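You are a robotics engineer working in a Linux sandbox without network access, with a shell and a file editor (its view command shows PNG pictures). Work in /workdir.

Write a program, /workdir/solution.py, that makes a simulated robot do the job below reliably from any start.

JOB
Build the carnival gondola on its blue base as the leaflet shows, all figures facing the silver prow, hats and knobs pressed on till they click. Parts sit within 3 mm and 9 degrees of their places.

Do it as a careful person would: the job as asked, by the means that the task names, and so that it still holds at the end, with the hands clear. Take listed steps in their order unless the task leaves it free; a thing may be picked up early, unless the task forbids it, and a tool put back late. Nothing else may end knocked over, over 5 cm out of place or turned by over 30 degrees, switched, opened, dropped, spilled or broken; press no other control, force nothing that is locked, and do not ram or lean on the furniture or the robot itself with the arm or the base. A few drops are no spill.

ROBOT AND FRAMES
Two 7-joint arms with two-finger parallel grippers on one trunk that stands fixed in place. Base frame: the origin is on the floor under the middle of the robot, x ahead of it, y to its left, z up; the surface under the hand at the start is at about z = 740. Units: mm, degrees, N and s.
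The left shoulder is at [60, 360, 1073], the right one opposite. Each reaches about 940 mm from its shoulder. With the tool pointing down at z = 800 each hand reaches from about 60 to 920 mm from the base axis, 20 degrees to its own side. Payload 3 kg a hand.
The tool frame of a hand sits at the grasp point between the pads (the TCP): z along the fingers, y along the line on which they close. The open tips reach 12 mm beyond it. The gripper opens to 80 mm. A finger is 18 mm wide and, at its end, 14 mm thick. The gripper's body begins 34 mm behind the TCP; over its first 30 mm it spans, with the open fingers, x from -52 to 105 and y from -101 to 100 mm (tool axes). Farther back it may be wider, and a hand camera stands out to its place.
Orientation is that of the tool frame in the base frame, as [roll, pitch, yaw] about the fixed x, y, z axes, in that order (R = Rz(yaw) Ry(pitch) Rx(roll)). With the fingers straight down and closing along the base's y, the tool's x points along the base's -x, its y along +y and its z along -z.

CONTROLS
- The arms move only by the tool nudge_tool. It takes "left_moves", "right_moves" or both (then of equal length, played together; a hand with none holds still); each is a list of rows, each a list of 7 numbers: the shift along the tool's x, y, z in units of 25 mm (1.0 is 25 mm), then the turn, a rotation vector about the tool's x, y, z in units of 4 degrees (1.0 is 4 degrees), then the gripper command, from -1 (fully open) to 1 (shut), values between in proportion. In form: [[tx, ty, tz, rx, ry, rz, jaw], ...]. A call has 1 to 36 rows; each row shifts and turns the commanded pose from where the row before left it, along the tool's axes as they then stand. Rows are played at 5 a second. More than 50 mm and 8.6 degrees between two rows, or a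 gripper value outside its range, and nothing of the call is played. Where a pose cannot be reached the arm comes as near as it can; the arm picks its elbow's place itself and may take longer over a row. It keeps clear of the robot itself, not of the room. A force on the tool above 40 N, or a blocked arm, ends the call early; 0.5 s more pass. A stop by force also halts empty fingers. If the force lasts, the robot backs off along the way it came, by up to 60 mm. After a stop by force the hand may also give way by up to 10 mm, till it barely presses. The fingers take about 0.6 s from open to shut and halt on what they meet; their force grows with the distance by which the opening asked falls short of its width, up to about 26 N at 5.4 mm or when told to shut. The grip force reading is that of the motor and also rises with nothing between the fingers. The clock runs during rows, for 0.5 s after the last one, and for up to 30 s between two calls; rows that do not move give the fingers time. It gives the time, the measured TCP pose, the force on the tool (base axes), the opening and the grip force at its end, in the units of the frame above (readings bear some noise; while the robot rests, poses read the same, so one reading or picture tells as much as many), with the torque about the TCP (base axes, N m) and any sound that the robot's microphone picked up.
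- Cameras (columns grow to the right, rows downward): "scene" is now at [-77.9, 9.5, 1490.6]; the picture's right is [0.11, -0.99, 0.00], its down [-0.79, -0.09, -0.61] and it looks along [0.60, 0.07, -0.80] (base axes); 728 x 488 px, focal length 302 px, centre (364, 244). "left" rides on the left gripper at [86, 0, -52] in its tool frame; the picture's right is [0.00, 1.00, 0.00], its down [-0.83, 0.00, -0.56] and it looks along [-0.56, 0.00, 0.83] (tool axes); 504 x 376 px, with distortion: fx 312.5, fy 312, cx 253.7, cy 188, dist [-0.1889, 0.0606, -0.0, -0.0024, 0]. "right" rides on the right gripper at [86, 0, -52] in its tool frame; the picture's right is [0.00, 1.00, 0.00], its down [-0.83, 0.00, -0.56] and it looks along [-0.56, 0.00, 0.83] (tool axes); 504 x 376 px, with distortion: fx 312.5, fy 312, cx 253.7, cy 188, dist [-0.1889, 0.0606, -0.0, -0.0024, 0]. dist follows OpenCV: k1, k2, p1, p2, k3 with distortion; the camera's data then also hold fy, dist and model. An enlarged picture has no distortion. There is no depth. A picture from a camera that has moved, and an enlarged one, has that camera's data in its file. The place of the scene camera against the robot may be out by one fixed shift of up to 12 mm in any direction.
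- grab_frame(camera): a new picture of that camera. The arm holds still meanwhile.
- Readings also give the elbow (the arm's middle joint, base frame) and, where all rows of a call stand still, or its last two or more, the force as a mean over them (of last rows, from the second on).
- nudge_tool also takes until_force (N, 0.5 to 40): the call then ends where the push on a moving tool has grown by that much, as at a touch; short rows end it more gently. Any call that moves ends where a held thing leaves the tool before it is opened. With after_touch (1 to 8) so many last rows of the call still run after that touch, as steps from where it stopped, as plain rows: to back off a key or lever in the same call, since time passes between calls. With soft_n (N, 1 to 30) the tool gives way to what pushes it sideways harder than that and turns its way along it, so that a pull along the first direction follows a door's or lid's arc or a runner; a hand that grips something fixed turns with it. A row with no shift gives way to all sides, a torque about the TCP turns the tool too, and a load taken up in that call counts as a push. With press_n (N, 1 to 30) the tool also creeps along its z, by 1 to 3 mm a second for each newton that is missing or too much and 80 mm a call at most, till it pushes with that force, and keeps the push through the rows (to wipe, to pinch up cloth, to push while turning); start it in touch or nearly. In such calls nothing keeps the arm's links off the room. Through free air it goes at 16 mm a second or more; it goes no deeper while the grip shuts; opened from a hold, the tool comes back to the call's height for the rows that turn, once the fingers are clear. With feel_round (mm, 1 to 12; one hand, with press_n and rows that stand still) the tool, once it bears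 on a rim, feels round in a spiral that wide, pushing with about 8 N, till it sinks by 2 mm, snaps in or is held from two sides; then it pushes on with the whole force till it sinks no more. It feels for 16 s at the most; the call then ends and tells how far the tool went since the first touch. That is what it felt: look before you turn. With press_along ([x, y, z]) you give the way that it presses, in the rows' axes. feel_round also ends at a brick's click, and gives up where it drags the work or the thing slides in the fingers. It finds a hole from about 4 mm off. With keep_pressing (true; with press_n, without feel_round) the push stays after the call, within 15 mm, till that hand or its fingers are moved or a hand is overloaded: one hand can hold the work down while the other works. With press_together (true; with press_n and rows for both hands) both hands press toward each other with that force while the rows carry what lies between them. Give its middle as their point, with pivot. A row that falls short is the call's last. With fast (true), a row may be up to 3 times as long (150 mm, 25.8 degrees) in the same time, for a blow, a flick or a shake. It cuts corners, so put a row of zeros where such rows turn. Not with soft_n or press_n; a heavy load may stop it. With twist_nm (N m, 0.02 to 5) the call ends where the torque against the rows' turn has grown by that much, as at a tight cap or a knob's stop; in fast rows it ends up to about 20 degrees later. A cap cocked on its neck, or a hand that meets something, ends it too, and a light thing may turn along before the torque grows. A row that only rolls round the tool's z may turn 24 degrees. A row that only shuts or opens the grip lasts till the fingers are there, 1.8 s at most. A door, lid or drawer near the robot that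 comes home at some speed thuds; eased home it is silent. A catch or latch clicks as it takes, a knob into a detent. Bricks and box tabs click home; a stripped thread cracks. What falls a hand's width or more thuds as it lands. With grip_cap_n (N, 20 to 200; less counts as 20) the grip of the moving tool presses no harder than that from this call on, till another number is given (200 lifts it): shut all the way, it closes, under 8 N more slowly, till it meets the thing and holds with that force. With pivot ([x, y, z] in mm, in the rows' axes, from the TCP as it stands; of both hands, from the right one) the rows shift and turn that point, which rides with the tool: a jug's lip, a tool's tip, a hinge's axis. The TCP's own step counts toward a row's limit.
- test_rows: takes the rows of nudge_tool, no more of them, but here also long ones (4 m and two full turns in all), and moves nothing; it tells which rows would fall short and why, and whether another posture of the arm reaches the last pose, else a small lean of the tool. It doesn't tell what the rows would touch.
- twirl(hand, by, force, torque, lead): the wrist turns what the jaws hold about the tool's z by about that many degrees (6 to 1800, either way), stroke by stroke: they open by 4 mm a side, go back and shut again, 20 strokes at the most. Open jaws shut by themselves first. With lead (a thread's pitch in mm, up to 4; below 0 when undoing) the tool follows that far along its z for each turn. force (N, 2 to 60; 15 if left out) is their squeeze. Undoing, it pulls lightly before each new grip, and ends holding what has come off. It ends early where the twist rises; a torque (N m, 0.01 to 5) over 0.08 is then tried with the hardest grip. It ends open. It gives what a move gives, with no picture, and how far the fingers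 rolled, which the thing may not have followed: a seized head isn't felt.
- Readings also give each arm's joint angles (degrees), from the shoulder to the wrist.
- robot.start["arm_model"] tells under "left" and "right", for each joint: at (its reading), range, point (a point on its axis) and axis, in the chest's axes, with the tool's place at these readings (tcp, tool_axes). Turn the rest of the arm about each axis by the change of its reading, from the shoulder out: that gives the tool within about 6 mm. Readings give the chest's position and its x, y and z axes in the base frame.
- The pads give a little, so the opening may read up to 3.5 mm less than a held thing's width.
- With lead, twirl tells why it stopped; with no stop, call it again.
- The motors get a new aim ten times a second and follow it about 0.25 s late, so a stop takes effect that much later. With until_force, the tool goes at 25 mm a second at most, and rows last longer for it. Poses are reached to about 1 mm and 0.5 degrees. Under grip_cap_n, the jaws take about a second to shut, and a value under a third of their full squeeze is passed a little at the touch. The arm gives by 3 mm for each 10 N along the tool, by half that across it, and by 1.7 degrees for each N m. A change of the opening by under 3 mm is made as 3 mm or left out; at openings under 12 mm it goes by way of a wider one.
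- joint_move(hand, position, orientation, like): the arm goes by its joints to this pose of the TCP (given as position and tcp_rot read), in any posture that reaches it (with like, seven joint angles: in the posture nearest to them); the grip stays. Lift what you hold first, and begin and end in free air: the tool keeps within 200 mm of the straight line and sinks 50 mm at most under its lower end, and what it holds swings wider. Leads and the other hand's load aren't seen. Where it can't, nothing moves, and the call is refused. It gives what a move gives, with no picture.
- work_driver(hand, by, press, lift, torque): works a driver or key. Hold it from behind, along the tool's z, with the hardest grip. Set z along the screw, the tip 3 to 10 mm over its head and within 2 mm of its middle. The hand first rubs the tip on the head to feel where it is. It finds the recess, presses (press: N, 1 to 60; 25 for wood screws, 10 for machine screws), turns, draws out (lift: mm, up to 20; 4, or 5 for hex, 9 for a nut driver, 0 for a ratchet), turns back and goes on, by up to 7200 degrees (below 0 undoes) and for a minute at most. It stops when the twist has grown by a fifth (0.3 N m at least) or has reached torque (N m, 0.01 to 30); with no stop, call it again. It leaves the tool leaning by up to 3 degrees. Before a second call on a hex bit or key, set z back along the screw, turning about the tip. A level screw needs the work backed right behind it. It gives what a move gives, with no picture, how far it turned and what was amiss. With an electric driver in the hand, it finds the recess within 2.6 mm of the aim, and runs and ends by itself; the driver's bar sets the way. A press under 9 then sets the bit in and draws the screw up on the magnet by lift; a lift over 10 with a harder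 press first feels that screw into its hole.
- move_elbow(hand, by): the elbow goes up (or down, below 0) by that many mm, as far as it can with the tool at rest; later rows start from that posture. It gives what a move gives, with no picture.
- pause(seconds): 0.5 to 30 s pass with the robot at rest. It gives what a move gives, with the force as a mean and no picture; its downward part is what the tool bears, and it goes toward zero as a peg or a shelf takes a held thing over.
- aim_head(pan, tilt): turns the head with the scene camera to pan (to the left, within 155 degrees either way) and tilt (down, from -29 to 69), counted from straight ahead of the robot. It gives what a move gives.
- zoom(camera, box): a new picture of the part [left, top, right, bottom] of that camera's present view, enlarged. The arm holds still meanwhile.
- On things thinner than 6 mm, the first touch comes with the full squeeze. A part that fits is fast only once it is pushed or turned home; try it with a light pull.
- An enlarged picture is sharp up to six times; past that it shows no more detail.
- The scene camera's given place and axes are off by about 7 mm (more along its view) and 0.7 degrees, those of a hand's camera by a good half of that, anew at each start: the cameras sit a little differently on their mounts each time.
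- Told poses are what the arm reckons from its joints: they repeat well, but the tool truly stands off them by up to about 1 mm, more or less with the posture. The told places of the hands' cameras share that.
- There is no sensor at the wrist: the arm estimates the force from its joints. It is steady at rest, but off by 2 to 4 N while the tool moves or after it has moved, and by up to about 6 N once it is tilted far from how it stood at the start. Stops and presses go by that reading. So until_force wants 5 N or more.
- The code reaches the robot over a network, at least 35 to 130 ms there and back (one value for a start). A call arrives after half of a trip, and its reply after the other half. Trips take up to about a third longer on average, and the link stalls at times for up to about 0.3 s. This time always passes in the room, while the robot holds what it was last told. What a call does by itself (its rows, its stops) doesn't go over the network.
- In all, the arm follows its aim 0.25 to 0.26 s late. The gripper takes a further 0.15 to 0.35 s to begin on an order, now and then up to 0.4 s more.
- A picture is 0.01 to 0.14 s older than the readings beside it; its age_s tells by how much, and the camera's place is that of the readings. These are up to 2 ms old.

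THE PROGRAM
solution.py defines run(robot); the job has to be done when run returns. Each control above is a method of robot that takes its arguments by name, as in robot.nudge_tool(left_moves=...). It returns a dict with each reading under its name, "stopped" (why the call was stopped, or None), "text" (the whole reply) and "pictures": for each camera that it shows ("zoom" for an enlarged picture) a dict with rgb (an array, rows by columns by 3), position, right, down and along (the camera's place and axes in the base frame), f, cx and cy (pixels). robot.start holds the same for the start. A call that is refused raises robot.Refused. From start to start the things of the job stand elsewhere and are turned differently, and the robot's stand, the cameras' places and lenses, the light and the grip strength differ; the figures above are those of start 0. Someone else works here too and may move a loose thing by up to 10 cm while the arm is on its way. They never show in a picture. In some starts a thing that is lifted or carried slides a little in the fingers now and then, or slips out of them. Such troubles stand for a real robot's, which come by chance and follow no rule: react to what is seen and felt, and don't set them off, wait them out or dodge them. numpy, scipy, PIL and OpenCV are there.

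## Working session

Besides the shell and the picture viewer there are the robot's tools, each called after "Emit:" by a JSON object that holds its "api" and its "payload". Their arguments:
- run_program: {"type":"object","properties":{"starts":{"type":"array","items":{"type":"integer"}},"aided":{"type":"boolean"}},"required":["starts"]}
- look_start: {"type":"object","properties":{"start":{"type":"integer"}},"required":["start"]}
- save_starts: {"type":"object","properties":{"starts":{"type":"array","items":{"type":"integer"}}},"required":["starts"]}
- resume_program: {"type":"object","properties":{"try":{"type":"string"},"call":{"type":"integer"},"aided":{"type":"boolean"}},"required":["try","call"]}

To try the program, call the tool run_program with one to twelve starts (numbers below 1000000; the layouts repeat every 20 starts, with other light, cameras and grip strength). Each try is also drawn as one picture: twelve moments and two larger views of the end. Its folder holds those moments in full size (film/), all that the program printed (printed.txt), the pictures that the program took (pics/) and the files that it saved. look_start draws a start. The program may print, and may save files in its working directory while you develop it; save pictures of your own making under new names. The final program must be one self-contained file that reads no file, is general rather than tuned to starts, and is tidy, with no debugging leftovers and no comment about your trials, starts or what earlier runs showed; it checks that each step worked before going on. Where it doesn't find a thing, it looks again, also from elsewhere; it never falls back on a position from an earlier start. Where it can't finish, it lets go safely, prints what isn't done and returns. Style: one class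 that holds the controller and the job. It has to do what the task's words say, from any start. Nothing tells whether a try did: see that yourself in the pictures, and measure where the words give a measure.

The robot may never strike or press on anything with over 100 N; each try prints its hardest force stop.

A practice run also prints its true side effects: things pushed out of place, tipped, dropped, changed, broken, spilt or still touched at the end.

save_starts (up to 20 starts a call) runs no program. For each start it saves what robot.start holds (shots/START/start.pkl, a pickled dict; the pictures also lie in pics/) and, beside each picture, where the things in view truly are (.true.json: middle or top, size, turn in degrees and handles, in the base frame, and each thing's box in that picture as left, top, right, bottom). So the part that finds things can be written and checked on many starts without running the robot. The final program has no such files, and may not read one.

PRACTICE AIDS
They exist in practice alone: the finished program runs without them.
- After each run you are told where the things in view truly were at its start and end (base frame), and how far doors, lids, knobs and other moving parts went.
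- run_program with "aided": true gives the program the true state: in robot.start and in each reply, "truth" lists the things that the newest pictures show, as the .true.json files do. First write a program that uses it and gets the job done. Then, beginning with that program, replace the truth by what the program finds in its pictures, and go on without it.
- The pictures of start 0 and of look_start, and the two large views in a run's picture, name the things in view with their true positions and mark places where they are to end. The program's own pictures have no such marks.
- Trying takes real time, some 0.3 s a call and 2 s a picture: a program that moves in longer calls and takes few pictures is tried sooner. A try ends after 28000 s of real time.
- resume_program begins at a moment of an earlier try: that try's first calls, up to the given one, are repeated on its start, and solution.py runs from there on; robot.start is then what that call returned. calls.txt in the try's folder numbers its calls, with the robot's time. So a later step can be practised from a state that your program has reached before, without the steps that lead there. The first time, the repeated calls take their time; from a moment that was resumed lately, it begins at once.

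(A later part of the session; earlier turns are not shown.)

```bash
cd /workdir && ls -la . src dev runs && wc -l src/*.py dev/*.py
```

```text
.:
total 104
drwxr-xr-x  8 agent agent  4096 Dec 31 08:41 .
drwxr-xr-x 22 root  root   4096 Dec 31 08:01 ..
drwxr-xr-x  2 agent agent  4096 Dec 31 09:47 dev
-rw-r--r--  1 agent agent   705 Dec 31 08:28 mont.py
drwxr-xr-x  2 agent agent  4096 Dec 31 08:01 pics
drwxr-xr-x 12 agent agent  4096 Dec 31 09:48 runs
drwxr-xr-x 22 agent agent  4096 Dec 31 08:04 shots
-rw-r--r--  1 agent agent 59022 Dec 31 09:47 solution.py
drwxr-xr-x  2 agent agent  4096 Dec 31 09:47 src
drwxr-xr-x  3 agent agent  4096 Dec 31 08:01 start0

dev:
total 52
drwxr-xr-x 2 agent agent 4096 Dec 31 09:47 .
drwxr-xr-x 8 agent agent 4096 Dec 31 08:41 ..
-rw-r--r-- 1 agent agent 5567 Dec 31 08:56 ba.py
-rw-r--r-- 1 agent agent 1629 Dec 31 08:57 cal.pkl
-rw-r--r-- 1 agent agent 1577 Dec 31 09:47 collect.py
-rw-r--r-- 1 agent agent 3564 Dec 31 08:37 exp0.py
-rw-r--r-- 1 agent agent 2506 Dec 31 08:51 exp1.py
-rw-r--r-- 1 agent agent 2924 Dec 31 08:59 fit_hull_finger.py
-rw-r--r-- 1 agent agent 7084 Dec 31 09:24 fit_parts.py
-rw-r--r-- 1 agent agent 1239 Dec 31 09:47 rec.py
-rw-r--r-- 1 agent agent 2125 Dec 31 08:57 t.py

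runs:
total 48
drwxr-xr-x 12 agent agent 4096 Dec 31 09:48 .
drwxr-xr-x  8 agent agent 4096 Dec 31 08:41 ..
drwxr-xr-x  4 agent agent 4096 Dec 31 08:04 002_start0
drwxr-xr-x  4 agent agent 4096 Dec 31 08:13 003_start2
drwxr-xr-x  4 agent agent 4096 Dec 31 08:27 004_start2
drwxr-xr-x  4 agent agent 4096 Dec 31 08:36 005_start2
drwxr-xr-x  4 agent agent 4096 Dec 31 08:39 006_start2
drwxr-xr-x  4 agent agent 4096 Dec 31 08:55 007_start2
drwxr-xr-x  4 agent agent 4096 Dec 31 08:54 007_start22
drwxr-xr-x  4 agent agent 4096 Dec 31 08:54 007_start6
drwxr-xr-x  4 agent agent 4096 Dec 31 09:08 008_start2
drwxr-xr-x  4 agent agent 4096 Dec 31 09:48 009_start0

src:
total 76
drwxr-xr-x 2 agent agent  4096 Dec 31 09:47 .
drwxr-xr-x 8 agent agent  4096 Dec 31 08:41 ..
-rw-r--r-- 1 agent agent  7119 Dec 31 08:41 1_geom.py
-rw-r--r-- 1 agent agent 10865 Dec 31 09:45 2_models.py
-rw-r--r-- 1 agent agent  9345 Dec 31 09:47 3_vision.py
-rw-r--r-- 1 agent agent  5422 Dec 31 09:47 3b_search.py
-rw-r--r-- 1 agent agent  8477 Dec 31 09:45 4_arm.py
-rw-r--r-- 1 agent agent 14978 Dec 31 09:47 6_job.py
  188 src/1_geom.py
  211 src/2_models.py
  187 src/3_vision.py
  101 src/3b_search.py
  168 src/4_arm.py
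  267 src/6_job.py
   87 dev/ba.py
   27 dev/collect.py
   59 dev/exp0.py
   34 dev/exp1.py
   37 dev/fit_hull_finger.py
   93 dev/fit_parts.py
   21 dev/rec.py
   32 dev/t.py
 1512 total
```

```bash
cd /workdir && cat src/1_geom.py src/2_models.py
```

```text
"""Builds the carnival gondola with two arms.

Every part has a mesh. Parts are found, and measured in the fingers and over their seats, by fitting
these meshes to the edges in the pictures. Poses are 4 x 4 matrices, lengths are in mm. A part's frame
has its origin at the middle of its foot, z up and x toward the prow.
"""
import itertools
from types import SimpleNamespace as Record

import cv2
import numpy as np
from scipy.spatial import ConvexHull
from scipy.spatial.transform import Rotation

# ---------------------------------------------------------------------------------------- geometry

UP = np.array([0.0, 0.0, 1.0])


def unit(v):
    v = np.asarray(v, float)
    return v / np.maximum(np.linalg.norm(v, axis=-1, keepdims=True), 1e-12)


def frame(rotation=np.eye(3), origin=(0, 0, 0)):
    pose = np.eye(4)
    pose[:3, :3], pose[:3, 3] = rotation, origin
    return pose


def shift(x=0.0, y=0.0, z=0.0):
    return frame(origin=(x, y, z))


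def spin(vector):
    """The rotation matrix of a rotation vector in radians."""
    return cv2.Rodrigues(np.asarray(vector, float))[0]


def turn(x=0.0, y=0.0, z=0.0):
    return frame(spin(np.radians([x, y, z])))


def inv(pose):
    return frame(pose[:3, :3].T, -pose[:3, :3].T @ pose[:3, 3])


def apply(pose, points):
    return np.asarray(points, float) @ pose[:3, :3].T + pose[:3, 3]


def turn_between(a, b):
    """The rotation vector, in a's axes and in radians, that leads from a to b."""
    return Rotation.from_matrix(a[:3, :3].T @ b[:3, :3]).as_rotvec()


def angle(u, v):
    return np.degrees(np.arccos(np.clip(unit(u) @ unit(v), -1, 1)))


def gap(a, b):
    """The distance and the angle between two poses."""
    cosine = (np.trace(a[:3, :3].T @ b[:3, :3]) - 1) / 2
    return np.linalg.norm(a[:3, 3] - b[:3, 3]), np.degrees(np.arccos(np.clip(cosine, -1, 1)))


def line(a, b, mm, degrees):
    """Poses on the straight way from a (left out) to b, no farther apart than given."""
    distance, rotation = gap(a, b)
    count = max(1, int(np.ceil(max(distance / mm, rotation / degrees) - 1e-6)))
    vector = turn_between(a, b)
    return [frame(a[:3, :3] @ spin(vector * s), a[:3, 3] + (b[:3, 3] - a[:3, 3]) * s)
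            for s in np.arange(1, count + 1) / count]


def twisted(pose, twist, centre):
    """The pose, turned about a centre by twist[3:] and shifted by twist[:3]."""
    rotation = spin(twist[3:])
    return frame(rotation, centre - rotation @ centre + twist[:3]) @ pose


# ------------------------------------------------------------------------------------------ meshes
# A shell is a list of (triangle, paint); triangles run counter-clockwise as seen from outside.


def cross2(a, b):
    return a[..., 0] * b[..., 1] - a[..., 1] * b[..., 0]


def cap(outline, paint):
    """Fills a flat outline by clipping its ears."""
    points = np.asarray(outline, float)
    normal = np.cross(points, np.roll(points, -1, 0)).sum(0)
    if np.linalg.norm(normal) < 1e-9:
        return []
    along = unit(points[1] - points[0])
    flat = points @ np.array([along, np.cross(unit(normal), along)]).T
    left, shell = list(range(len(points))), []
    while len(left) > 2:
        for i in range(len(left)):
            ear = [left[i - 2], left[i - 1], left[i]]
            a, b, c = flat[ear]
            rest = flat[[k for k in left if k not in ear]]
            sides = [cross2(q - p, rest - p) > -1e-9 for p, q in ((a, b), (b, c), (c, a))]
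            if cross2(b - a, c - b) > 1e-9 and not np.all(sides, 0).any():
                break
        shell.append((points[ear], paint))
        left.remove(ear[1])
    return shell


def loft(rings, paint, closed=True):
    """Skins rings of equal length, from the lowest up. paint is a name or a function of the place."""
    rings = np.asarray(rings, float)
    paint_at = paint if callable(paint) else lambda point: paint
    shell = []
    for low, high in zip(rings, rings[1:]):
        for i in range(len(low)):
            quad = np.array([low[i - 1], low[i], high[i], high[i - 1]])
            shell += [(quad[corners], paint_at(quad.mean(0))) for corners in ([0, 1, 2], [0, 2, 3])]
    if closed:
        shell += cap(rings[0][::-1], paint_at(rings[0].mean(0))) + cap(rings[-1], paint_at(rings[-1].mean(0)))
    return shell


def circle(radius, z, x=0.0, y=0.0, sides=24):
    turns = np.arange(sides) * 2 * np.pi / sides
    return np.c_[x + radius * np.cos(turns), y + radius * np.sin(turns), np.full(sides, z)]


def oblong(length, width, z, x=0.0, y=0.0):
    return np.array([[x + i * length / 2, y + j * width / 2, z] for i, j in ((1, 1), (-1, 1), (-1, -1), (1, -1))])


def lathe(profile, paint, x=0.0, y=0.0):
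    return loft([circle(radius, z, x, y) for radius, z in profile], paint)


def post(profile, paint, x=0.0, y=0.0):
    return loft([oblong(length, width, z, x, y) for length, width, z in profile], paint)


def block(length, width, low, high, paint, x=0.0, y=0.0):
    return post([(length, width, low), (length, width, high)], paint, x, y)


def placed(pose, shell):
    return [(apply(pose, triangle), paint) for triangle, paint in shell]


def plate(outline, thickness, paint):
    """An upright plate whose outline is given counter-clockwise as (x, z)."""
    rings = [[(x, y, z) for x, z in outline] for y in (thickness / 2, -thickness / 2)]
    return loft(rings, paint)


def opening(outline):
    """The mouth of a hole, as a dark patch on the face it is cut in."""
    return cap(np.asarray(outline) + 0.01 * UP, "hole")


def mesh(shell, spacing=2.0):
    """Indexes a shell: its edges with the faces beside them, and points strewn over its surface."""
    triangles = np.array([triangle for triangle, _ in shell])
    normals = np.cross(triangles[:, 1] - triangles[:, 0], triangles[:, 2] - triangles[:, 0])
    areas = np.linalg.norm(normals, axis=1) / 2
    real = areas > 1e-7
    triangles, normals, areas = triangles[real], unit(normals[real]), areas[real]
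    paints = np.array([paint for _, paint in shell])[real]
    corners, faces = np.unique(triangles.reshape(-1, 3).round(5) + 0.0, axis=0, return_inverse=True)
    faces = faces.reshape(-1, 3)
    beside = {}
    for face, (a, b, c) in enumerate(faces):
        for edge in ((a, b), (b, c), (c, a)):
            beside.setdefault((min(edge), max(edge)), []).append(face)
    sides = np.array([(pair[0], pair[-1]) for pair in beside.values()])
    one, other = sides.T
    sharp = (one == other) | (paints[one] != paints[other]) | ((normals[one] * normals[other]).sum(1) < 0.62)
    random = np.random.default_rng(0)
    count = int(areas.sum() / spacing ** 2)
    strewn = np.searchsorted(np.cumsum(areas), (random.permutation(count) + 0.5) / count * areas.sum())
    skin = np.einsum("nk,nkd->nd", random.dirichlet([1, 1, 1], count), triangles[strewn])
    middle = (corners.min(0) + corners.max(0)) / 2
    return Record(corners=corners, faces=faces, normals=normals, paints=paints, edges=np.array(list(beside)),
                  sides=sides, sharp=sharp, skin=skin, skin_faces=strewn, middle=middle,
                  radius=np.linalg.norm(corners - middle, axis=1).max())


# ------------------------------------------------------------------------------------------- parts


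def ball(radius, z, low, high, paint):
    return lathe([(radius * np.cos(a), z + radius * np.sin(a)) for a in np.radians(np.linspace(low, high, 8))], paint)


def square_peg(low, x):
    return post([(6, 6, low), (6, 6, low + 8.5), (4, 4, low + 10)], "wood", x)


def round_peg(radius, low, high, x=0.0, y=0.0):
    return lathe([(radius, low), (radius, high - 1.5), (radius - 1, high)], "wood", x, y)


def tabbed(length, outline, paint):
    """A plate with a chamfered tab at its foot."""
    return (plate([(-length / 2, 1.5), (length / 2, 1.5)] + outline, 4, paint)
            + post([(length - 2, 2, 0), (length, 4, 1.49)], paint))


def base_shell():
    holes = [circle(5.75, 0, -35, 47), circle(5.75, 0, 40, 47), oblong(16.4, 4.5, 0, -140, -46)]
    return (block(350, 130, -16, 0, "water") + sum(map(opening, holes), [])
            + round_peg(3, 0, 8, -72, -8) + round_peg(4.5, 0, 8, 72, -8))


def board_shell():
    """The board with the strips that hold the base and with the holders, in the frame of the base."""
    shell = block(820, 320, -27, -16, "wood", 0, -75)
    for side in (-1, 1):
        shell += block(120, 10, -16, -10, "wood", 0, 71 * side) + block(10, 80, -16, -10, "wood", 181 * side)
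    return shell + sum((block(38, 22, -16, 1, "wood", x, y) for x, y in HOLDERS.values()), [])


def hull_shell():
    stations = [0, 30, 60, 88, 110, 128, 141, 150]
    beams = [24.9, 24.6, 22.9, 19.4, 15.1, 10.4, 6.2, 2.9]
    decks = [24, 24.2, 25.6, 28.7, 32.5, 36.6, 40.2, 43]
    keels = [0, 0, 0, 0, 4.7, 13.8, 22.9, 30.5]

    def section(x, floor=None):
        beam, deck, keel = (np.interp(abs(x), stations, values) for values in (beams, decks, keels))
        well = 17 if abs(x) < 55 else 0.6 * beam
        side = [(0.72 * beam, keel), (beam + 0.55, deck - 1), (beam, deck), (well, deck), (well, floor or deck)]
        return [(x, y, z) for y, z in side] + [(x, -y, z) for y, z in side[::-1]]

    def mouth(length, width, x):
        return opening([(u, v, np.interp(abs(u), stations, decks)) for u, v, _ in oblong(length, width, 0, x)])

    def paint(point):
        return "trim" if abs(point[1]) > np.interp(abs(point[0]), stations, beams) + 0.1 else "black"

    ends = [52] + stations[2:]
    sections = ([section(-x) for x in ends[::-1]] + [section(x, 7) for x in (-52, -30, 0, 30, 52)]
                + [section(x) for x in ends])
    return (loft(sections, paint) + mouth(14.5, 4.5, -119) + mouth(14.5, 4.5, 119) + mouth(6.6, 6.6, 85)
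            + block(24, 24, 24, 31, "red", -80) + square_peg(31, -80) + block(4, 34, 7, 14, "black", -19)
            + cap(oblong(69, 34, 7.3, 17.5), "red") + square_peg(8, 28))


def comb_shell():
    teeth = [(x, z + 5 * k) for k in range(6) for x, z in ((9, 22), (19, 22.6), (19, 25), (9, 25))]
    return tabbed(14, [(7, 14), *teeth, (10, 53), (24, 55), (25, 64), (19, 72), (8, 76), (-2, 74), (-6, 68), (0, 63),
                       (1, 56), (0, 47), (-8, 46), (-8, 43.5), (0, 42), (-1, 26), (-7, 14)], "silver")


def curl_shell():
    def spoke(degrees):
        return np.array([np.cos(np.radians(degrees)), np.sin(np.radians(degrees))])

    def spiral(degrees, out):
        share = (180 - degrees) / 270
        return [1.5, 43.9] + (11.05 - 2.55 * share - 1.25 * share ** 2 + out) * spoke(degrees)

    turns = np.linspace(160, -80, 13)
    return tabbed(14, [(7, 14), (1.25, 22.8), (-6.9, 43.8), *(spiral(a, -2.87) for a in turns),
                       *(spiral(-80, 0) + 2.87 * spoke(a) for a in (145, 190, 235)),
                       *(spiral(a, 2.87) for a in turns[::-1]), (-12.5, 43), (-5.55, 24.8), (-7, 14)], "gold")


def oar_shell():
    return tabbed(16, [(8, 13), (9, 13), (21, 35.2), (60.3, 81.1), (60.6, 83.8), (58.6, 86), (55.7, 85), (17.7, 40.6),
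                       (16.6, 40.6), (-9, 13), (-8, 13)], "wood")


def seat_shell():
    return (post([(28, 31.3, 0), (30, 33.3, 1.3), (30, 33.3, 12)], "red") + square_peg(12, 3)
            + block(5.7, 32.9, 12, 40.2, "red", -12.2) + block(5.8, 33.4, 40.2, 42.7, "gold", -12.2))


def lantern_shell():
    return (post([(4, 4, 0), (6, 6, 1.5), (6, 6, 27)], "gold")
            + lathe([(6.8, 27), (6.8, 28.3), (6.5, 28.3), (6.5, 40.2), (7.45, 40.2), (7.45, 41.8), (1.3, 47.6)], "gold"))


def figure_shell(dress, stripes, mask, crown):
    def band(low, high, start, end, paint):
        rings = [[apply(shift(z=37) @ turn(z=a) @ turn(y=-rise), [radius, 0, 0])
                  for radius, way in ((8.9, 1), (8.4, -1)) for a in np.linspace(start, end, 11)[::way]]
                 for rise in np.linspace(low, high, 1 + round((high - low) / 16))]
        return loft(rings, paint)

    marks = [13 + 3.35 * k + step for k in range(4) for step in (0, 2)] if stripes else []
    heights, radii = [0, 1, 12, 24, 27.9, 30], [9.3, 10, 10, 8.8, 7.3, 4.5]
    shell = lathe([(np.interp(z, heights, radii), z) for z in sorted(heights + marks)],
                  lambda point: stripes if np.searchsorted(marks, point[2]) % 2 else dress)
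    for y in (-3.25, 3.25):
        shell += placed(shift(0, y, 38.4) @ turn(y=90), loft([circle(1, z, sides=8) for z in (7.4, 8.5)], "black"))
    return (shell + ball(8.55, 37, -60, 61, "skin") + band(-38, 50.3, 80, 280, "hair")
            + (band(-9.5, 26.6, -70, 70, mask) if mask else []) + crown)


def straw_hat_shell():
    return lathe([(13, 0), (13, 1.5), (7.5, 1.5), (7.5, 4.85), (7.5, 9.3), (6.9, 10)],
                 lambda point: "red" if 2 < point[2] < 4.85 else "straw")


def black_hat_shell():
    brim = [apply(turn(z=corner) @ shift(13.4) @ turn(z=a), [2.4, 0, 0])
            for corner in (0, 120, 240) for a in (-60, -20, 20, 60)]
    return loft([brim, brim + 5 * UP], "black") + lathe([(6.45, 5), (6.45, 8.9), (4.95, 10.9)], "black")


def pole_shell(paint):
    return (lathe([(4.5, 0), (5.5, 1.5), (5.5, 14), (5.5, 104.5)], lambda point: paint if 15 < point[2] < 104 else "white")
            + round_peg(2.2, 104.5, 110))


def knob_shell():
    return (lathe([(5.95, 0), (6.95, 1), (6.95, 9), (5.5, 12.4), (2.5, 15), (0.6, 17.9)], "gold")
            + cap(circle(3.3, -0.01)[::-1], "hole"))


def finger_shell():
    """One finger, with its pad on the plane y = 0."""
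    def sections(rows):
        return [oblong(2 * half, outer - inner, z, 0, (inner + outer) / 2) for half, inner, outer, z in rows]

    return (loft(sections([(8.8, -0.05, 9.39, -5.02), (8.61, -0.05, 9.48, 10.28)]), "black")
            + loft(sections([(10.48, 17.39, 25.11, -22), (8.8, 7.76, 15.43, -5.02), (8.8, 9.4, 14.34, -5.01),
                             (8.61, 9.49, 14.26, 10.28)]), "white")
            + loft(sections([(8.5, 0, 14, 10.3), (6.5, 0, 14, 12)]), "plain")
            + loft(sections([(10.5, 17.4, 26, -34), (10.5, 17.4, 26, -22.1)]), "plain"))


def palm_shell():
    """The gripper's body with its camera and the wrist's last link."""
    return (block(40, 202, -100, -34, "plain") + block(62, 64, -107, -88, "plain")
            + block(26, 32, -80, -45, "plain", -39) + block(60, 14, -95, -64, "plain", 55)
            + placed(shift(92.5, 0, -64.5) @ turn(y=-34), block(25, 25, -12.5, 12.5, "plain"))
            + lathe([(46, -200), (46, -107)], "plain") + block(50, 190, -145, -105, "plain"))


def surroundings_shell():
    """Stands for whatever else is on the table behind and beside the board."""
    return (block(1400, 250, -27, 100, "plain", 0, 355)
            + block(200, 600, -27, 20, "plain", 540, -70) + block(200, 600, -27, 20, "plain", -640, -70))


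def leaflet_shell():
    return plate([(0, 0), (193, 0), (142, 265), (140, 265)], 420, lambda point: "white" if point[0] < 72 else "plain")


def grip(point, width, ways, lean, slack=6.0, cost=0.0):
    """Where the middle of the pads goes on a part and how thick it is there. The fingers close level, in one
    of these ways (degrees about z; None for any); the tool may lean so far about that line and sit so much higher."""
    return Record(point=point, width=width, ways=ways, lean=lean, slack=slack, cost=cost)


def kit():
    """The parts in the leaflet's order, each with its seat on its parent, the depth to which it goes in
    and the number of turns about z that look the same."""
    def part(name, shell, parent, seat, depth, symmetry, grips, clicks=False):
        return Record(name=name, mesh=mesh(shell), pose=None, parent=parent, seat=shift(*seat), depth=depth,
                      symmetry=symmetry, grips=grips, clicks=clicks, measured=False, done=False)

    across, along = (0, 180), (90, 270)
    beam = [grip((x, 0, 19), 50, across, 15, 3, abs(x) / 10) for x in (0, -15, 15, -30, 30)]
    shaft = [grip((x, 0, z), 4, across, 60, 4, x / 15) for x, z in ((7, 24), (16, 35), (27, 46), (38, 59))]
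    backrest = [grip((-12.2, 0, 33), 5.7, along, 90, 4), grip((-12.2, 0, 31), 33, across, 90, 7, 0.3)]
    head = [grip((0, 0, 37), 17, None, 90, 4)]
    stem = [grip((0, 0, 85), 11, None, 90, 9)]
    drum = [grip((0, 0, 5.5), 14, None, 90, 7.5)]
    spike, bun = round_peg(2.2, 44.5, 49.8), ball(3.96, 46.05, -25, 85, "hair")
    return [
        part("hull", hull_shell(), "base", (0, -8, 0), 8, 1, beam),
        part("curl", curl_shell(), "hull", (-119, 0, 22), 14, 1, [grip((0.5, 0, 46), 4, across, 45)]),
        part("comb", comb_shell(), "hull", (119, 0, 22), 14, 1, [grip((7, 0, 56), 4, across, 45)]),
        part("seat", seat_shell(), "hull", (-36.5, 0, 7), 18, 1, backrest),
        part("lantern", lantern_shell(), "hull", (85, 0, 16), 13, 4, [grip((0, 0, 35), 14, None, 90, 7)]),
        part("gondolier", figure_shell("white", "red", None, spike), "hull", (-80, 0, 31), 10, 1, head),
        part("lady", figure_shell("pink", None, "yellow", bun), "seat", (3, 0, 12), 10, 1, head),
        part("gentleman", figure_shell("purple", None, "white", spike), "hull", (28, 0, 7.5), 10.5, 1, head),
        part("straw hat", straw_hat_shell(), "gondolier", (0, 0, 44.5), 5.5, 24,
             [grip((0, 0, 11), 15, None, 0, 2)], True),
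        part("black hat", black_hat_shell(), "gentleman", (0, 0, 44.5), 5.5, 3,
             [grip((0, 0, 14.3), 12.5, None, 0, 1)], True),
        part("oar", oar_shell(), "base", (-140, -46, -12), 12, 1, shaft),
        part("red pole", pole_shell("red stripes"), "base", (-35, 47, -12), 12, 24, stem),
        part("blue pole", pole_shell("blue stripes"), "base", (40, 47, -12), 12, 24, stem),
        part("first knob", knob_shell(), "red pole", (0, 0, 104.5), 5.5, 24, drum, True),
        part("second knob", knob_shell(), "blue pole", (0, 0, 104.5), 5.5, 24, drum, True),
    ]


HOLDERS = {"curl": (240, -10), "comb": (240, 50), "oar": (232, -70), "lantern": (300, 50), "red pole": (345, 0),
           "blue pole": (345, -65)}
FINGER, PALM = mesh(finger_shell(), 3), mesh(palm_shell(), 10)
```

```bash
cd /workdir && cat src/3_vision.py src/3b_search.py
```

```text
# ------------------------------------------------------------------------------------------ vision
# A view is a picture with its camera. A body is a mesh with a pose.

TONES = np.array([[1 / 3, 1 / 3, 1 / 3], [1.0, -1.0, 0.0], [0.4, 0.4, -0.8]])  # brightness, redness, yellowness


def make_view(rgb, camera, f, centre, scene=(), **more):
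    """scene lists the bodies that may hide things in this view."""
    tones = cv2.transform(cv2.GaussianBlur(rgb.astype(np.float32), (0, 0), 0.8), TONES)
    grain = np.median(np.linalg.norm(tones[::4, 2:] - tones[::4, :-2], axis=2)) / 2
    return Record(rgb=rgb, tones=tones, grain=grain, camera=camera, f=f, centre=centre, size=np.array(rgb.shape[1::-1]),
                  scene=scene, **more)


def told_camera(picture):
    axes = np.transpose([picture["right"], picture["down"], picture["along"]])
    return frame(Rotation.from_matrix(axes).as_matrix(), picture["position"])


def body_at(body, pose):
    return Record(name=body.name, mesh=body.mesh, pose=pose)


def middle_of(body):
    return apply(body.pose, body.mesh.middle)


def around(body, margin):
    """Points that enclose a body with a margin."""
    return (apply(body.pose, body.mesh.corners)[:, None] + margin * np.r_[np.eye(3), -np.eye(3)]).reshape(-1, 3)


def project(view, points):
    local = apply(inv(view.camera), points)
    return local[..., :2] / np.maximum(local[..., 2:], 1.0) * view.f + view.centre


def in_picture(view, pixels, border=3):
    return np.all((pixels > border) & (pixels < view.size - 1 - border), axis=-1)


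def on_level(view, pixels, z):
    """Where the rays through these pixels meet the level z."""
    flat = (np.asarray(pixels, float) - view.centre) / view.f
    rays = np.concatenate([flat, np.ones_like(flat[..., :1])], -1) @ view.camera[:3, :3].T
    return view.camera[:3, 3] + rays * (z - view.camera[2, 3]) / rays[..., 2:]


def hidden(eye, points, bodies, depth=0.7):
    """Which of the points lie behind one of the bodies, as seen from the eye."""
    covered = np.zeros(len(points), bool)
    if not len(points):
        return covered
    ahead = unit(points.mean(0) - eye)
    across = unit(np.cross(ahead, [0.36, 0.8, 0.48]))
    axes = np.array([across, np.cross(ahead, across), ahead]).T
    local = (points - eye) @ axes
    spots = local[:, :2] / local[:, 2:]
    rays, reach = unit(local), np.linalg.norm(local, axis=1)
    for body in bodies:
        middle = (apply(body.pose, body.mesh.middle) - eye) @ axes
        nearest = rays * np.clip(rays @ middle, 0, reach)[:, None]
        asked = np.flatnonzero(~covered & (np.linalg.norm(nearest - middle, axis=1) < body.mesh.radius))
        if not len(asked):
            continue
        corners = (apply(body.pose, body.mesh.corners) - eye) @ axes
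        nearness = 1 / np.maximum(corners[:, 2], 1.0)
        flat, nearness = (corners[:, :2] * nearness[:, None])[body.mesh.faces], nearness[body.mesh.faces]
        area = cross2(flat[:, 1] - flat[:, 0], flat[:, 2] - flat[:, 0])
        front = (area < -1e-12) & (nearness.max(1) < 1)
        flat, nearness, area = flat[front], nearness[front], area[front]
        low, high, (x, y) = flat.min(1), flat.max(1), spots[asked].T[:, :, None]
        point, face = np.nonzero((x > low[:, 0]) & (x < high[:, 0]) & (y > low[:, 1]) & (y < high[:, 1]))
        point = asked[point]
        spokes = flat[face] - spots[point, None]
        shares = cross2(np.roll(spokes, -1, 1), np.roll(spokes, -2, 1)) / area[face, None]
        before = (shares * nearness[face]).sum(1) * (local[point, 2] - depth) > 1
        covered[point[before & (shares > 1e-4).all(1)]] = True
    return covered


def scene_with(scene, body):
    return [body] + [other for other in scene if other.name != body.name and other.pose is not None]


def outline(view, body, count):
    """Points on the edges of a body that the view should show, their pixels and the edges' normals there."""
    shape, eye = body.mesh, view.camera[:3, 3]
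    sight = unit(apply(inv(body.pose), eye) - shape.corners[shape.faces[:, 0]])
    one, other = ((shape.normals * sight).sum(1) > 0)[shape.sides.T]
    drawn = np.all(shape.paints[shape.sides] != "plain", axis=1)
    ends = apply(body.pose, shape.corners[shape.edges[drawn & ((one != other) | (shape.sharp & one))]])
    spans = np.diff(project(view, ends), axis=1)[:, 0]
    lengths = np.linalg.norm(spans, axis=1) + 1e-9
    total = lengths.sum()
    marks = np.arange(0.5, total, max(2.0, total / 20000))
    edge = np.searchsorted(np.cumsum(lengths), marks)
    back = (np.cumsum(lengths)[edge] - marks) / lengths[edge]
    points = ends[edge, 1] + (ends[edge, 0] - ends[edge, 1]) * back[:, None]
    keep = np.flatnonzero(in_picture(view, project(view, points)))
    keep = keep[np.linspace(0, len(keep) - 1, min(count, len(keep))).astype(int)]
    keep = keep[~hidden(eye, points[keep], scene_with(view.scene, body))]
    return points[keep], project(view, points[keep]), unit(spans[edge[keep]])[:, ::-1] * [1, -1]


def nearest_edges(view, pixels, normals, reach):
    """How far along each normal the picture has an edge (pixels), and how clear it is (0 to 1)."""
    steps = np.arange(-np.ceil(reach) - 2, np.ceil(reach) + 2.5)
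    tangents = normals[:, ::-1] * [1, -1]
    strips = []
    for side in (-3, -1.5, 0, 1.5, 3):
        at = ((pixels + side * tangents)[:, None] + steps[:, None] * normals[:, None]).astype(np.float32)
        strips.append(cv2.remap(view.tones, at, None, cv2.INTER_LINEAR, borderMode=cv2.BORDER_REPLICATE))
    profile = np.mean(strips, 0)
    slope = np.linalg.norm(profile[:, 2:] - profile[:, :-2], axis=2) / 2
    askew = np.linalg.norm(strips[3] - strips[1], axis=2)[:, 2:-2] / 3
    before, here, after = slope[:, :-2], slope[:, 1:-1], slope[:, 2:]
    strength = np.maximum(here - askew - 0.5 * view.grain, 0) * ((here >= before) & (here > after))
    clear = strength / (strength + 0.01 * (profile[:, 2:-2, 0] + 24))
    offsets = steps[2:-2] + np.clip(0.5 * (before - after) / np.minimum(before - 2 * here + after, -1e-9), -0.5, 0.5)
    best = np.argmax(clear * np.exp(-(offsets / reach) ** 2), axis=1)
    rows = np.arange(len(best))
    return offsets[rows, best], clear[rows, best]


def scale_at(view, point):
    """Pixels for each mm."""
    return view.f / apply(inv(view.camera), point)[..., 2]


def edge_equations(view, body, centre, reach):
    """Linear equations for the twist of a body about a centre that lays its edges on the picture's."""
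    points, pixels, normals = outline(view, body, 400)
    if len(points) < 4:
        return np.zeros((0, 6)), np.zeros(0), np.zeros(0), 1.0
    scales = scale_at(view, points)
    reach = max(reach * np.median(scales), 1.6)
    offsets, clear = nearest_edges(view, pixels, normals, reach)
    radial = ((pixels - view.centre) * normals).sum(1) / view.f
    pull = np.c_[normals, -radial] @ view.camera[:3, :3].T * scales[:, None]
    return np.c_[pull, np.cross(points - centre, pull)], offsets, clear, reach


def leeway(mm, degrees):
    """The expected error of a pose, along and about the base axes."""
    return np.r_[np.broadcast_to(mm, 3), np.radians(np.broadcast_to(degrees, 3))]


def fit(views, loose, stands=(), landmarks=lambda view: [], reaches=(2.0, 1.2, 0.7, 0.4, 0.25, 0.25)):
    """Moves bodies and cameras till the meshes lie on the edges in the views.

    loose lists (body, leeway). stands lists (views, leeway) for views whose cameras may move as one.
    landmarks gives the bodies in a view whose poses are sure. Edges are looked for within the reaches (mm).
    """
    bodies = [body for body, _ in loose]
    centre = middle_of((bodies + landmarks(views[0]))[0])
    slots = {id(view): len(loose) + k for k, (group, _) in enumerate(stands) for view in group}
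    prior = np.concatenate([slack for _, slack in [*loose, *stands]]) ** -2.0
    sights = [(view, k, body) for view in views for k, body in enumerate(bodies + landmarks(view))]
    moved = np.zeros(len(prior))
    for reach in reaches:
        rows, offsets, trust, widths = [], [], [], []
        for view, k, body in sights:
            slopes, offset, clear, width = edge_equations(view, body, centre, reach)
            row = np.zeros((len(offset), len(prior) // 6, 6))
            if k < len(loose):
                row[:, k] = slopes
            if id(view) in slots:
                row[:, slots[id(view)]] = -slopes
            rows.append(row.reshape(len(offset), len(prior)))
            offsets.append(offset)
            trust.append(clear ** 2)
            widths.append(np.full(len(offset), width))
        rows, offsets, trust, widths = map(np.concatenate, (rows, offsets, trust, widths))
        step = np.zeros(len(prior))
        for narrowing in (1.0, 0.8, 0.6, 0.5, 0.5):
            weights = 0.5 * trust / (1 + ((offsets - rows @ step) / (narrowing * widths)) ** 2) ** 2
            information = rows.T @ (rows * weights[:, None]) + np.diag(prior)
            step = np.linalg.solve(information, rows.T @ (weights * offsets) - prior * moved)
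        moved += step
        for (body, _), twist in zip(loose, step.reshape(-1, 6)):
            body.pose = twisted(body.pose, twist, centre)
        for view in views:
            if id(view) in slots:
                view.camera = twisted(view.camera, step.reshape(-1, 6)[slots[id(view)]], centre)


PAINTS = {"black": None}


def paint_map(rgb, paint):
    return np.clip((90 - rgb.max(-1)) / 30, 0, 1)


def shrunk(view, middle, radius, density):
    """The part of a view round a point, with no more than so many pixels for each mm."""
    factor = min(1.0, density / scale_at(view, middle))
    corners = project(view, middle + radius * np.array(list(itertools.product((-1, 1), repeat=3))))
    low, high = corners.min(0) * factor - 4, corners.max(0) * factor + 4
    small = cv2.resize(view.rgb, None, fx=factor, fy=factor, interpolation=cv2.INTER_AREA)
    rgb = cv2.warpAffine(small, np.c_[np.eye(2), -low.round()], tuple((high - low).astype(int)), borderMode=cv2.BORDER_REPLICATE)
    eye = view.camera[:3, 3]
    near = [body for body in view.scene if body.pose is not None and np.linalg.norm(
        np.cross(middle_of(body) - eye, unit(middle - eye))) < body.mesh.radius + radius]
    return make_view(rgb, view.camera, view.f * factor, (view.centre + 0.5) * factor - 0.5 - low.round(), near)


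def edge_maps(view):
    """How clear an edge there is at or beside each pixel, for eight directions."""
    across, down = cv2.Sobel(view.tones, -1, 1, 0) / 8, cv2.Sobel(view.tones, -1, 0, 1) / 8
    slopes = np.array([np.linalg.norm(across * np.cos(a) + down * np.sin(a), axis=2)
                       for a in np.arange(8, dtype=np.float32) * np.pi / 8])
    strength = np.maximum(slopes - np.roll(slopes, 4, 0) - 0.5 * view.grain, 0)
    return strength / (strength + 0.04 * (view.tones[..., 0] + 24))


def paint_spots(view, body, count):
    """Pixels where the view should show the body's paints, and these paints."""
    shape, eye = body.mesh, view.camera[:3, 3]
    faces, spots = shape.skin_faces[:4 * count], shape.skin[:4 * count]
    facing = (shape.normals[faces] * unit(apply(inv(body.pose), eye) - spots)).sum(1) > 0.35
    keep = np.flatnonzero(facing & np.isin(shape.paints[faces], list(PAINTS)))[:count]
    points = apply(body.pose, spots[keep])
    seen = in_picture(view, project(view, points)) & ~hidden(eye, points, scene_with(view.scene, body))
    return project(view, points[seen]), shape.paints[faces[keep[seen]]]


def grid(step, *reaches):
    """Offsets along the three axes, up to the reaches either way."""
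    return np.array(list(itertools.product(*(step * np.arange(-(r // step), r // step + 1) for r in reaches))))


def density_for(body):
    """The pixels for each mm at which a body is searched for."""
    return max(28 / body.mesh.radius, 0.35)


def seek(views, body, poses, offsets, density=None):
    """Shifts each pose by the offset with which the body best matches the views. Returns (score, pose), best first."""
    middles = np.array([apply(pose, body.mesh.middle) for pose in poses])
    middle = middles.mean(0)
    radius = body.mesh.radius + np.abs(middles - middle).max() + np.abs(offsets).max()
    paints = sorted(set(body.mesh.paints) & set(PAINTS))
    scores = np.zeros((len(poses), len(offsets)))
    for view in views:
        view = shrunk(view, middle, radius, density or density_for(body))
        layers = np.array([*edge_maps(view), *(paint_map(view.rgb.astype(np.float32), paint) for paint in paints)], np.float32)
        strides = [1, view.size[0]]
        moves = (project(view, middle + offsets) - project(view, middle)).round().astype(int) @ strides
        moves, move_of = np.unique(moves, return_inverse=True)

        def response(pixels, layer):
            cells = pixels.round().astype(int) @ strides + layer * view.size.prod()
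            return layers.take(cells[:, None] + moves, mode="clip").sum(0)[move_of] / (len(cells) + 6)

        for k, pose in enumerate(poses):
            _, pixels, normals = outline(view, body_at(body, pose), 110)
            edges = response(pixels, np.round(np.arctan2(normals[:, 1], normals[:, 0]) * 8 / np.pi).astype(int) % 8)
            pixels, names = paint_spots(view, body_at(body, pose), 70)
            scores[k] += (edges + response(pixels, np.searchsorted(paints, names))) / 2 if paints else edges
    best = scores.max(1) / len(views)
    return [(best[k], shift(*offsets[scores[k].argmax()]) @ poses[k]) for k in np.argsort(-best)]


def edge_match(view, body):
    """The share of the body's edges that the view shows where they should be."""
    points, pixels, normals = outline(view, body, 500)
    if not len(points):
        return 0.0
    tolerance = max(1.0, 0.3 * np.median(scale_at(view, points)))
    offsets, clear = nearest_edges(view, pixels, normals, 1.5 * tolerance)
    return (clear * np.exp(-(offsets / tolerance) ** 2)).sum() / (len(points) + 10)


def blue_slab(view):
    """The pose of the blue patch that is most like the base in size, but for a half turn."""
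    red, green, blue = np.moveaxis(view.rgb.astype(np.float32), 2, 0)
    mask = ((blue > 1.12 * green) & (blue > 1.5 * red) & (blue > 40)).astype(np.uint8)
    outlines, _ = cv2.findContours(cv2.morphologyEx(mask, cv2.MORPH_CLOSE, np.ones((3, 3))), cv2.RETR_EXTERNAL, cv2.CHAIN_APPROX_SIMPLE)
    slabs = [cv2.minAreaRect(on_level(view, pixels[:, 0], TABLE + 27)[:, :2].astype(np.float32)) for pixels in outlines]
    slabs = [(abs(max(size) - 350) + abs(min(size) - 130), *centre, way + 90 * (size[0] < size[1])) for centre, size, way in slabs]
    misfit, x, y, way = min(slabs, default=(np.inf, 0, 0, 0))
    return shift(x, y, TABLE + 27) @ turn(z=way) if misfit < 70 else None


TABLE = 740.0
```

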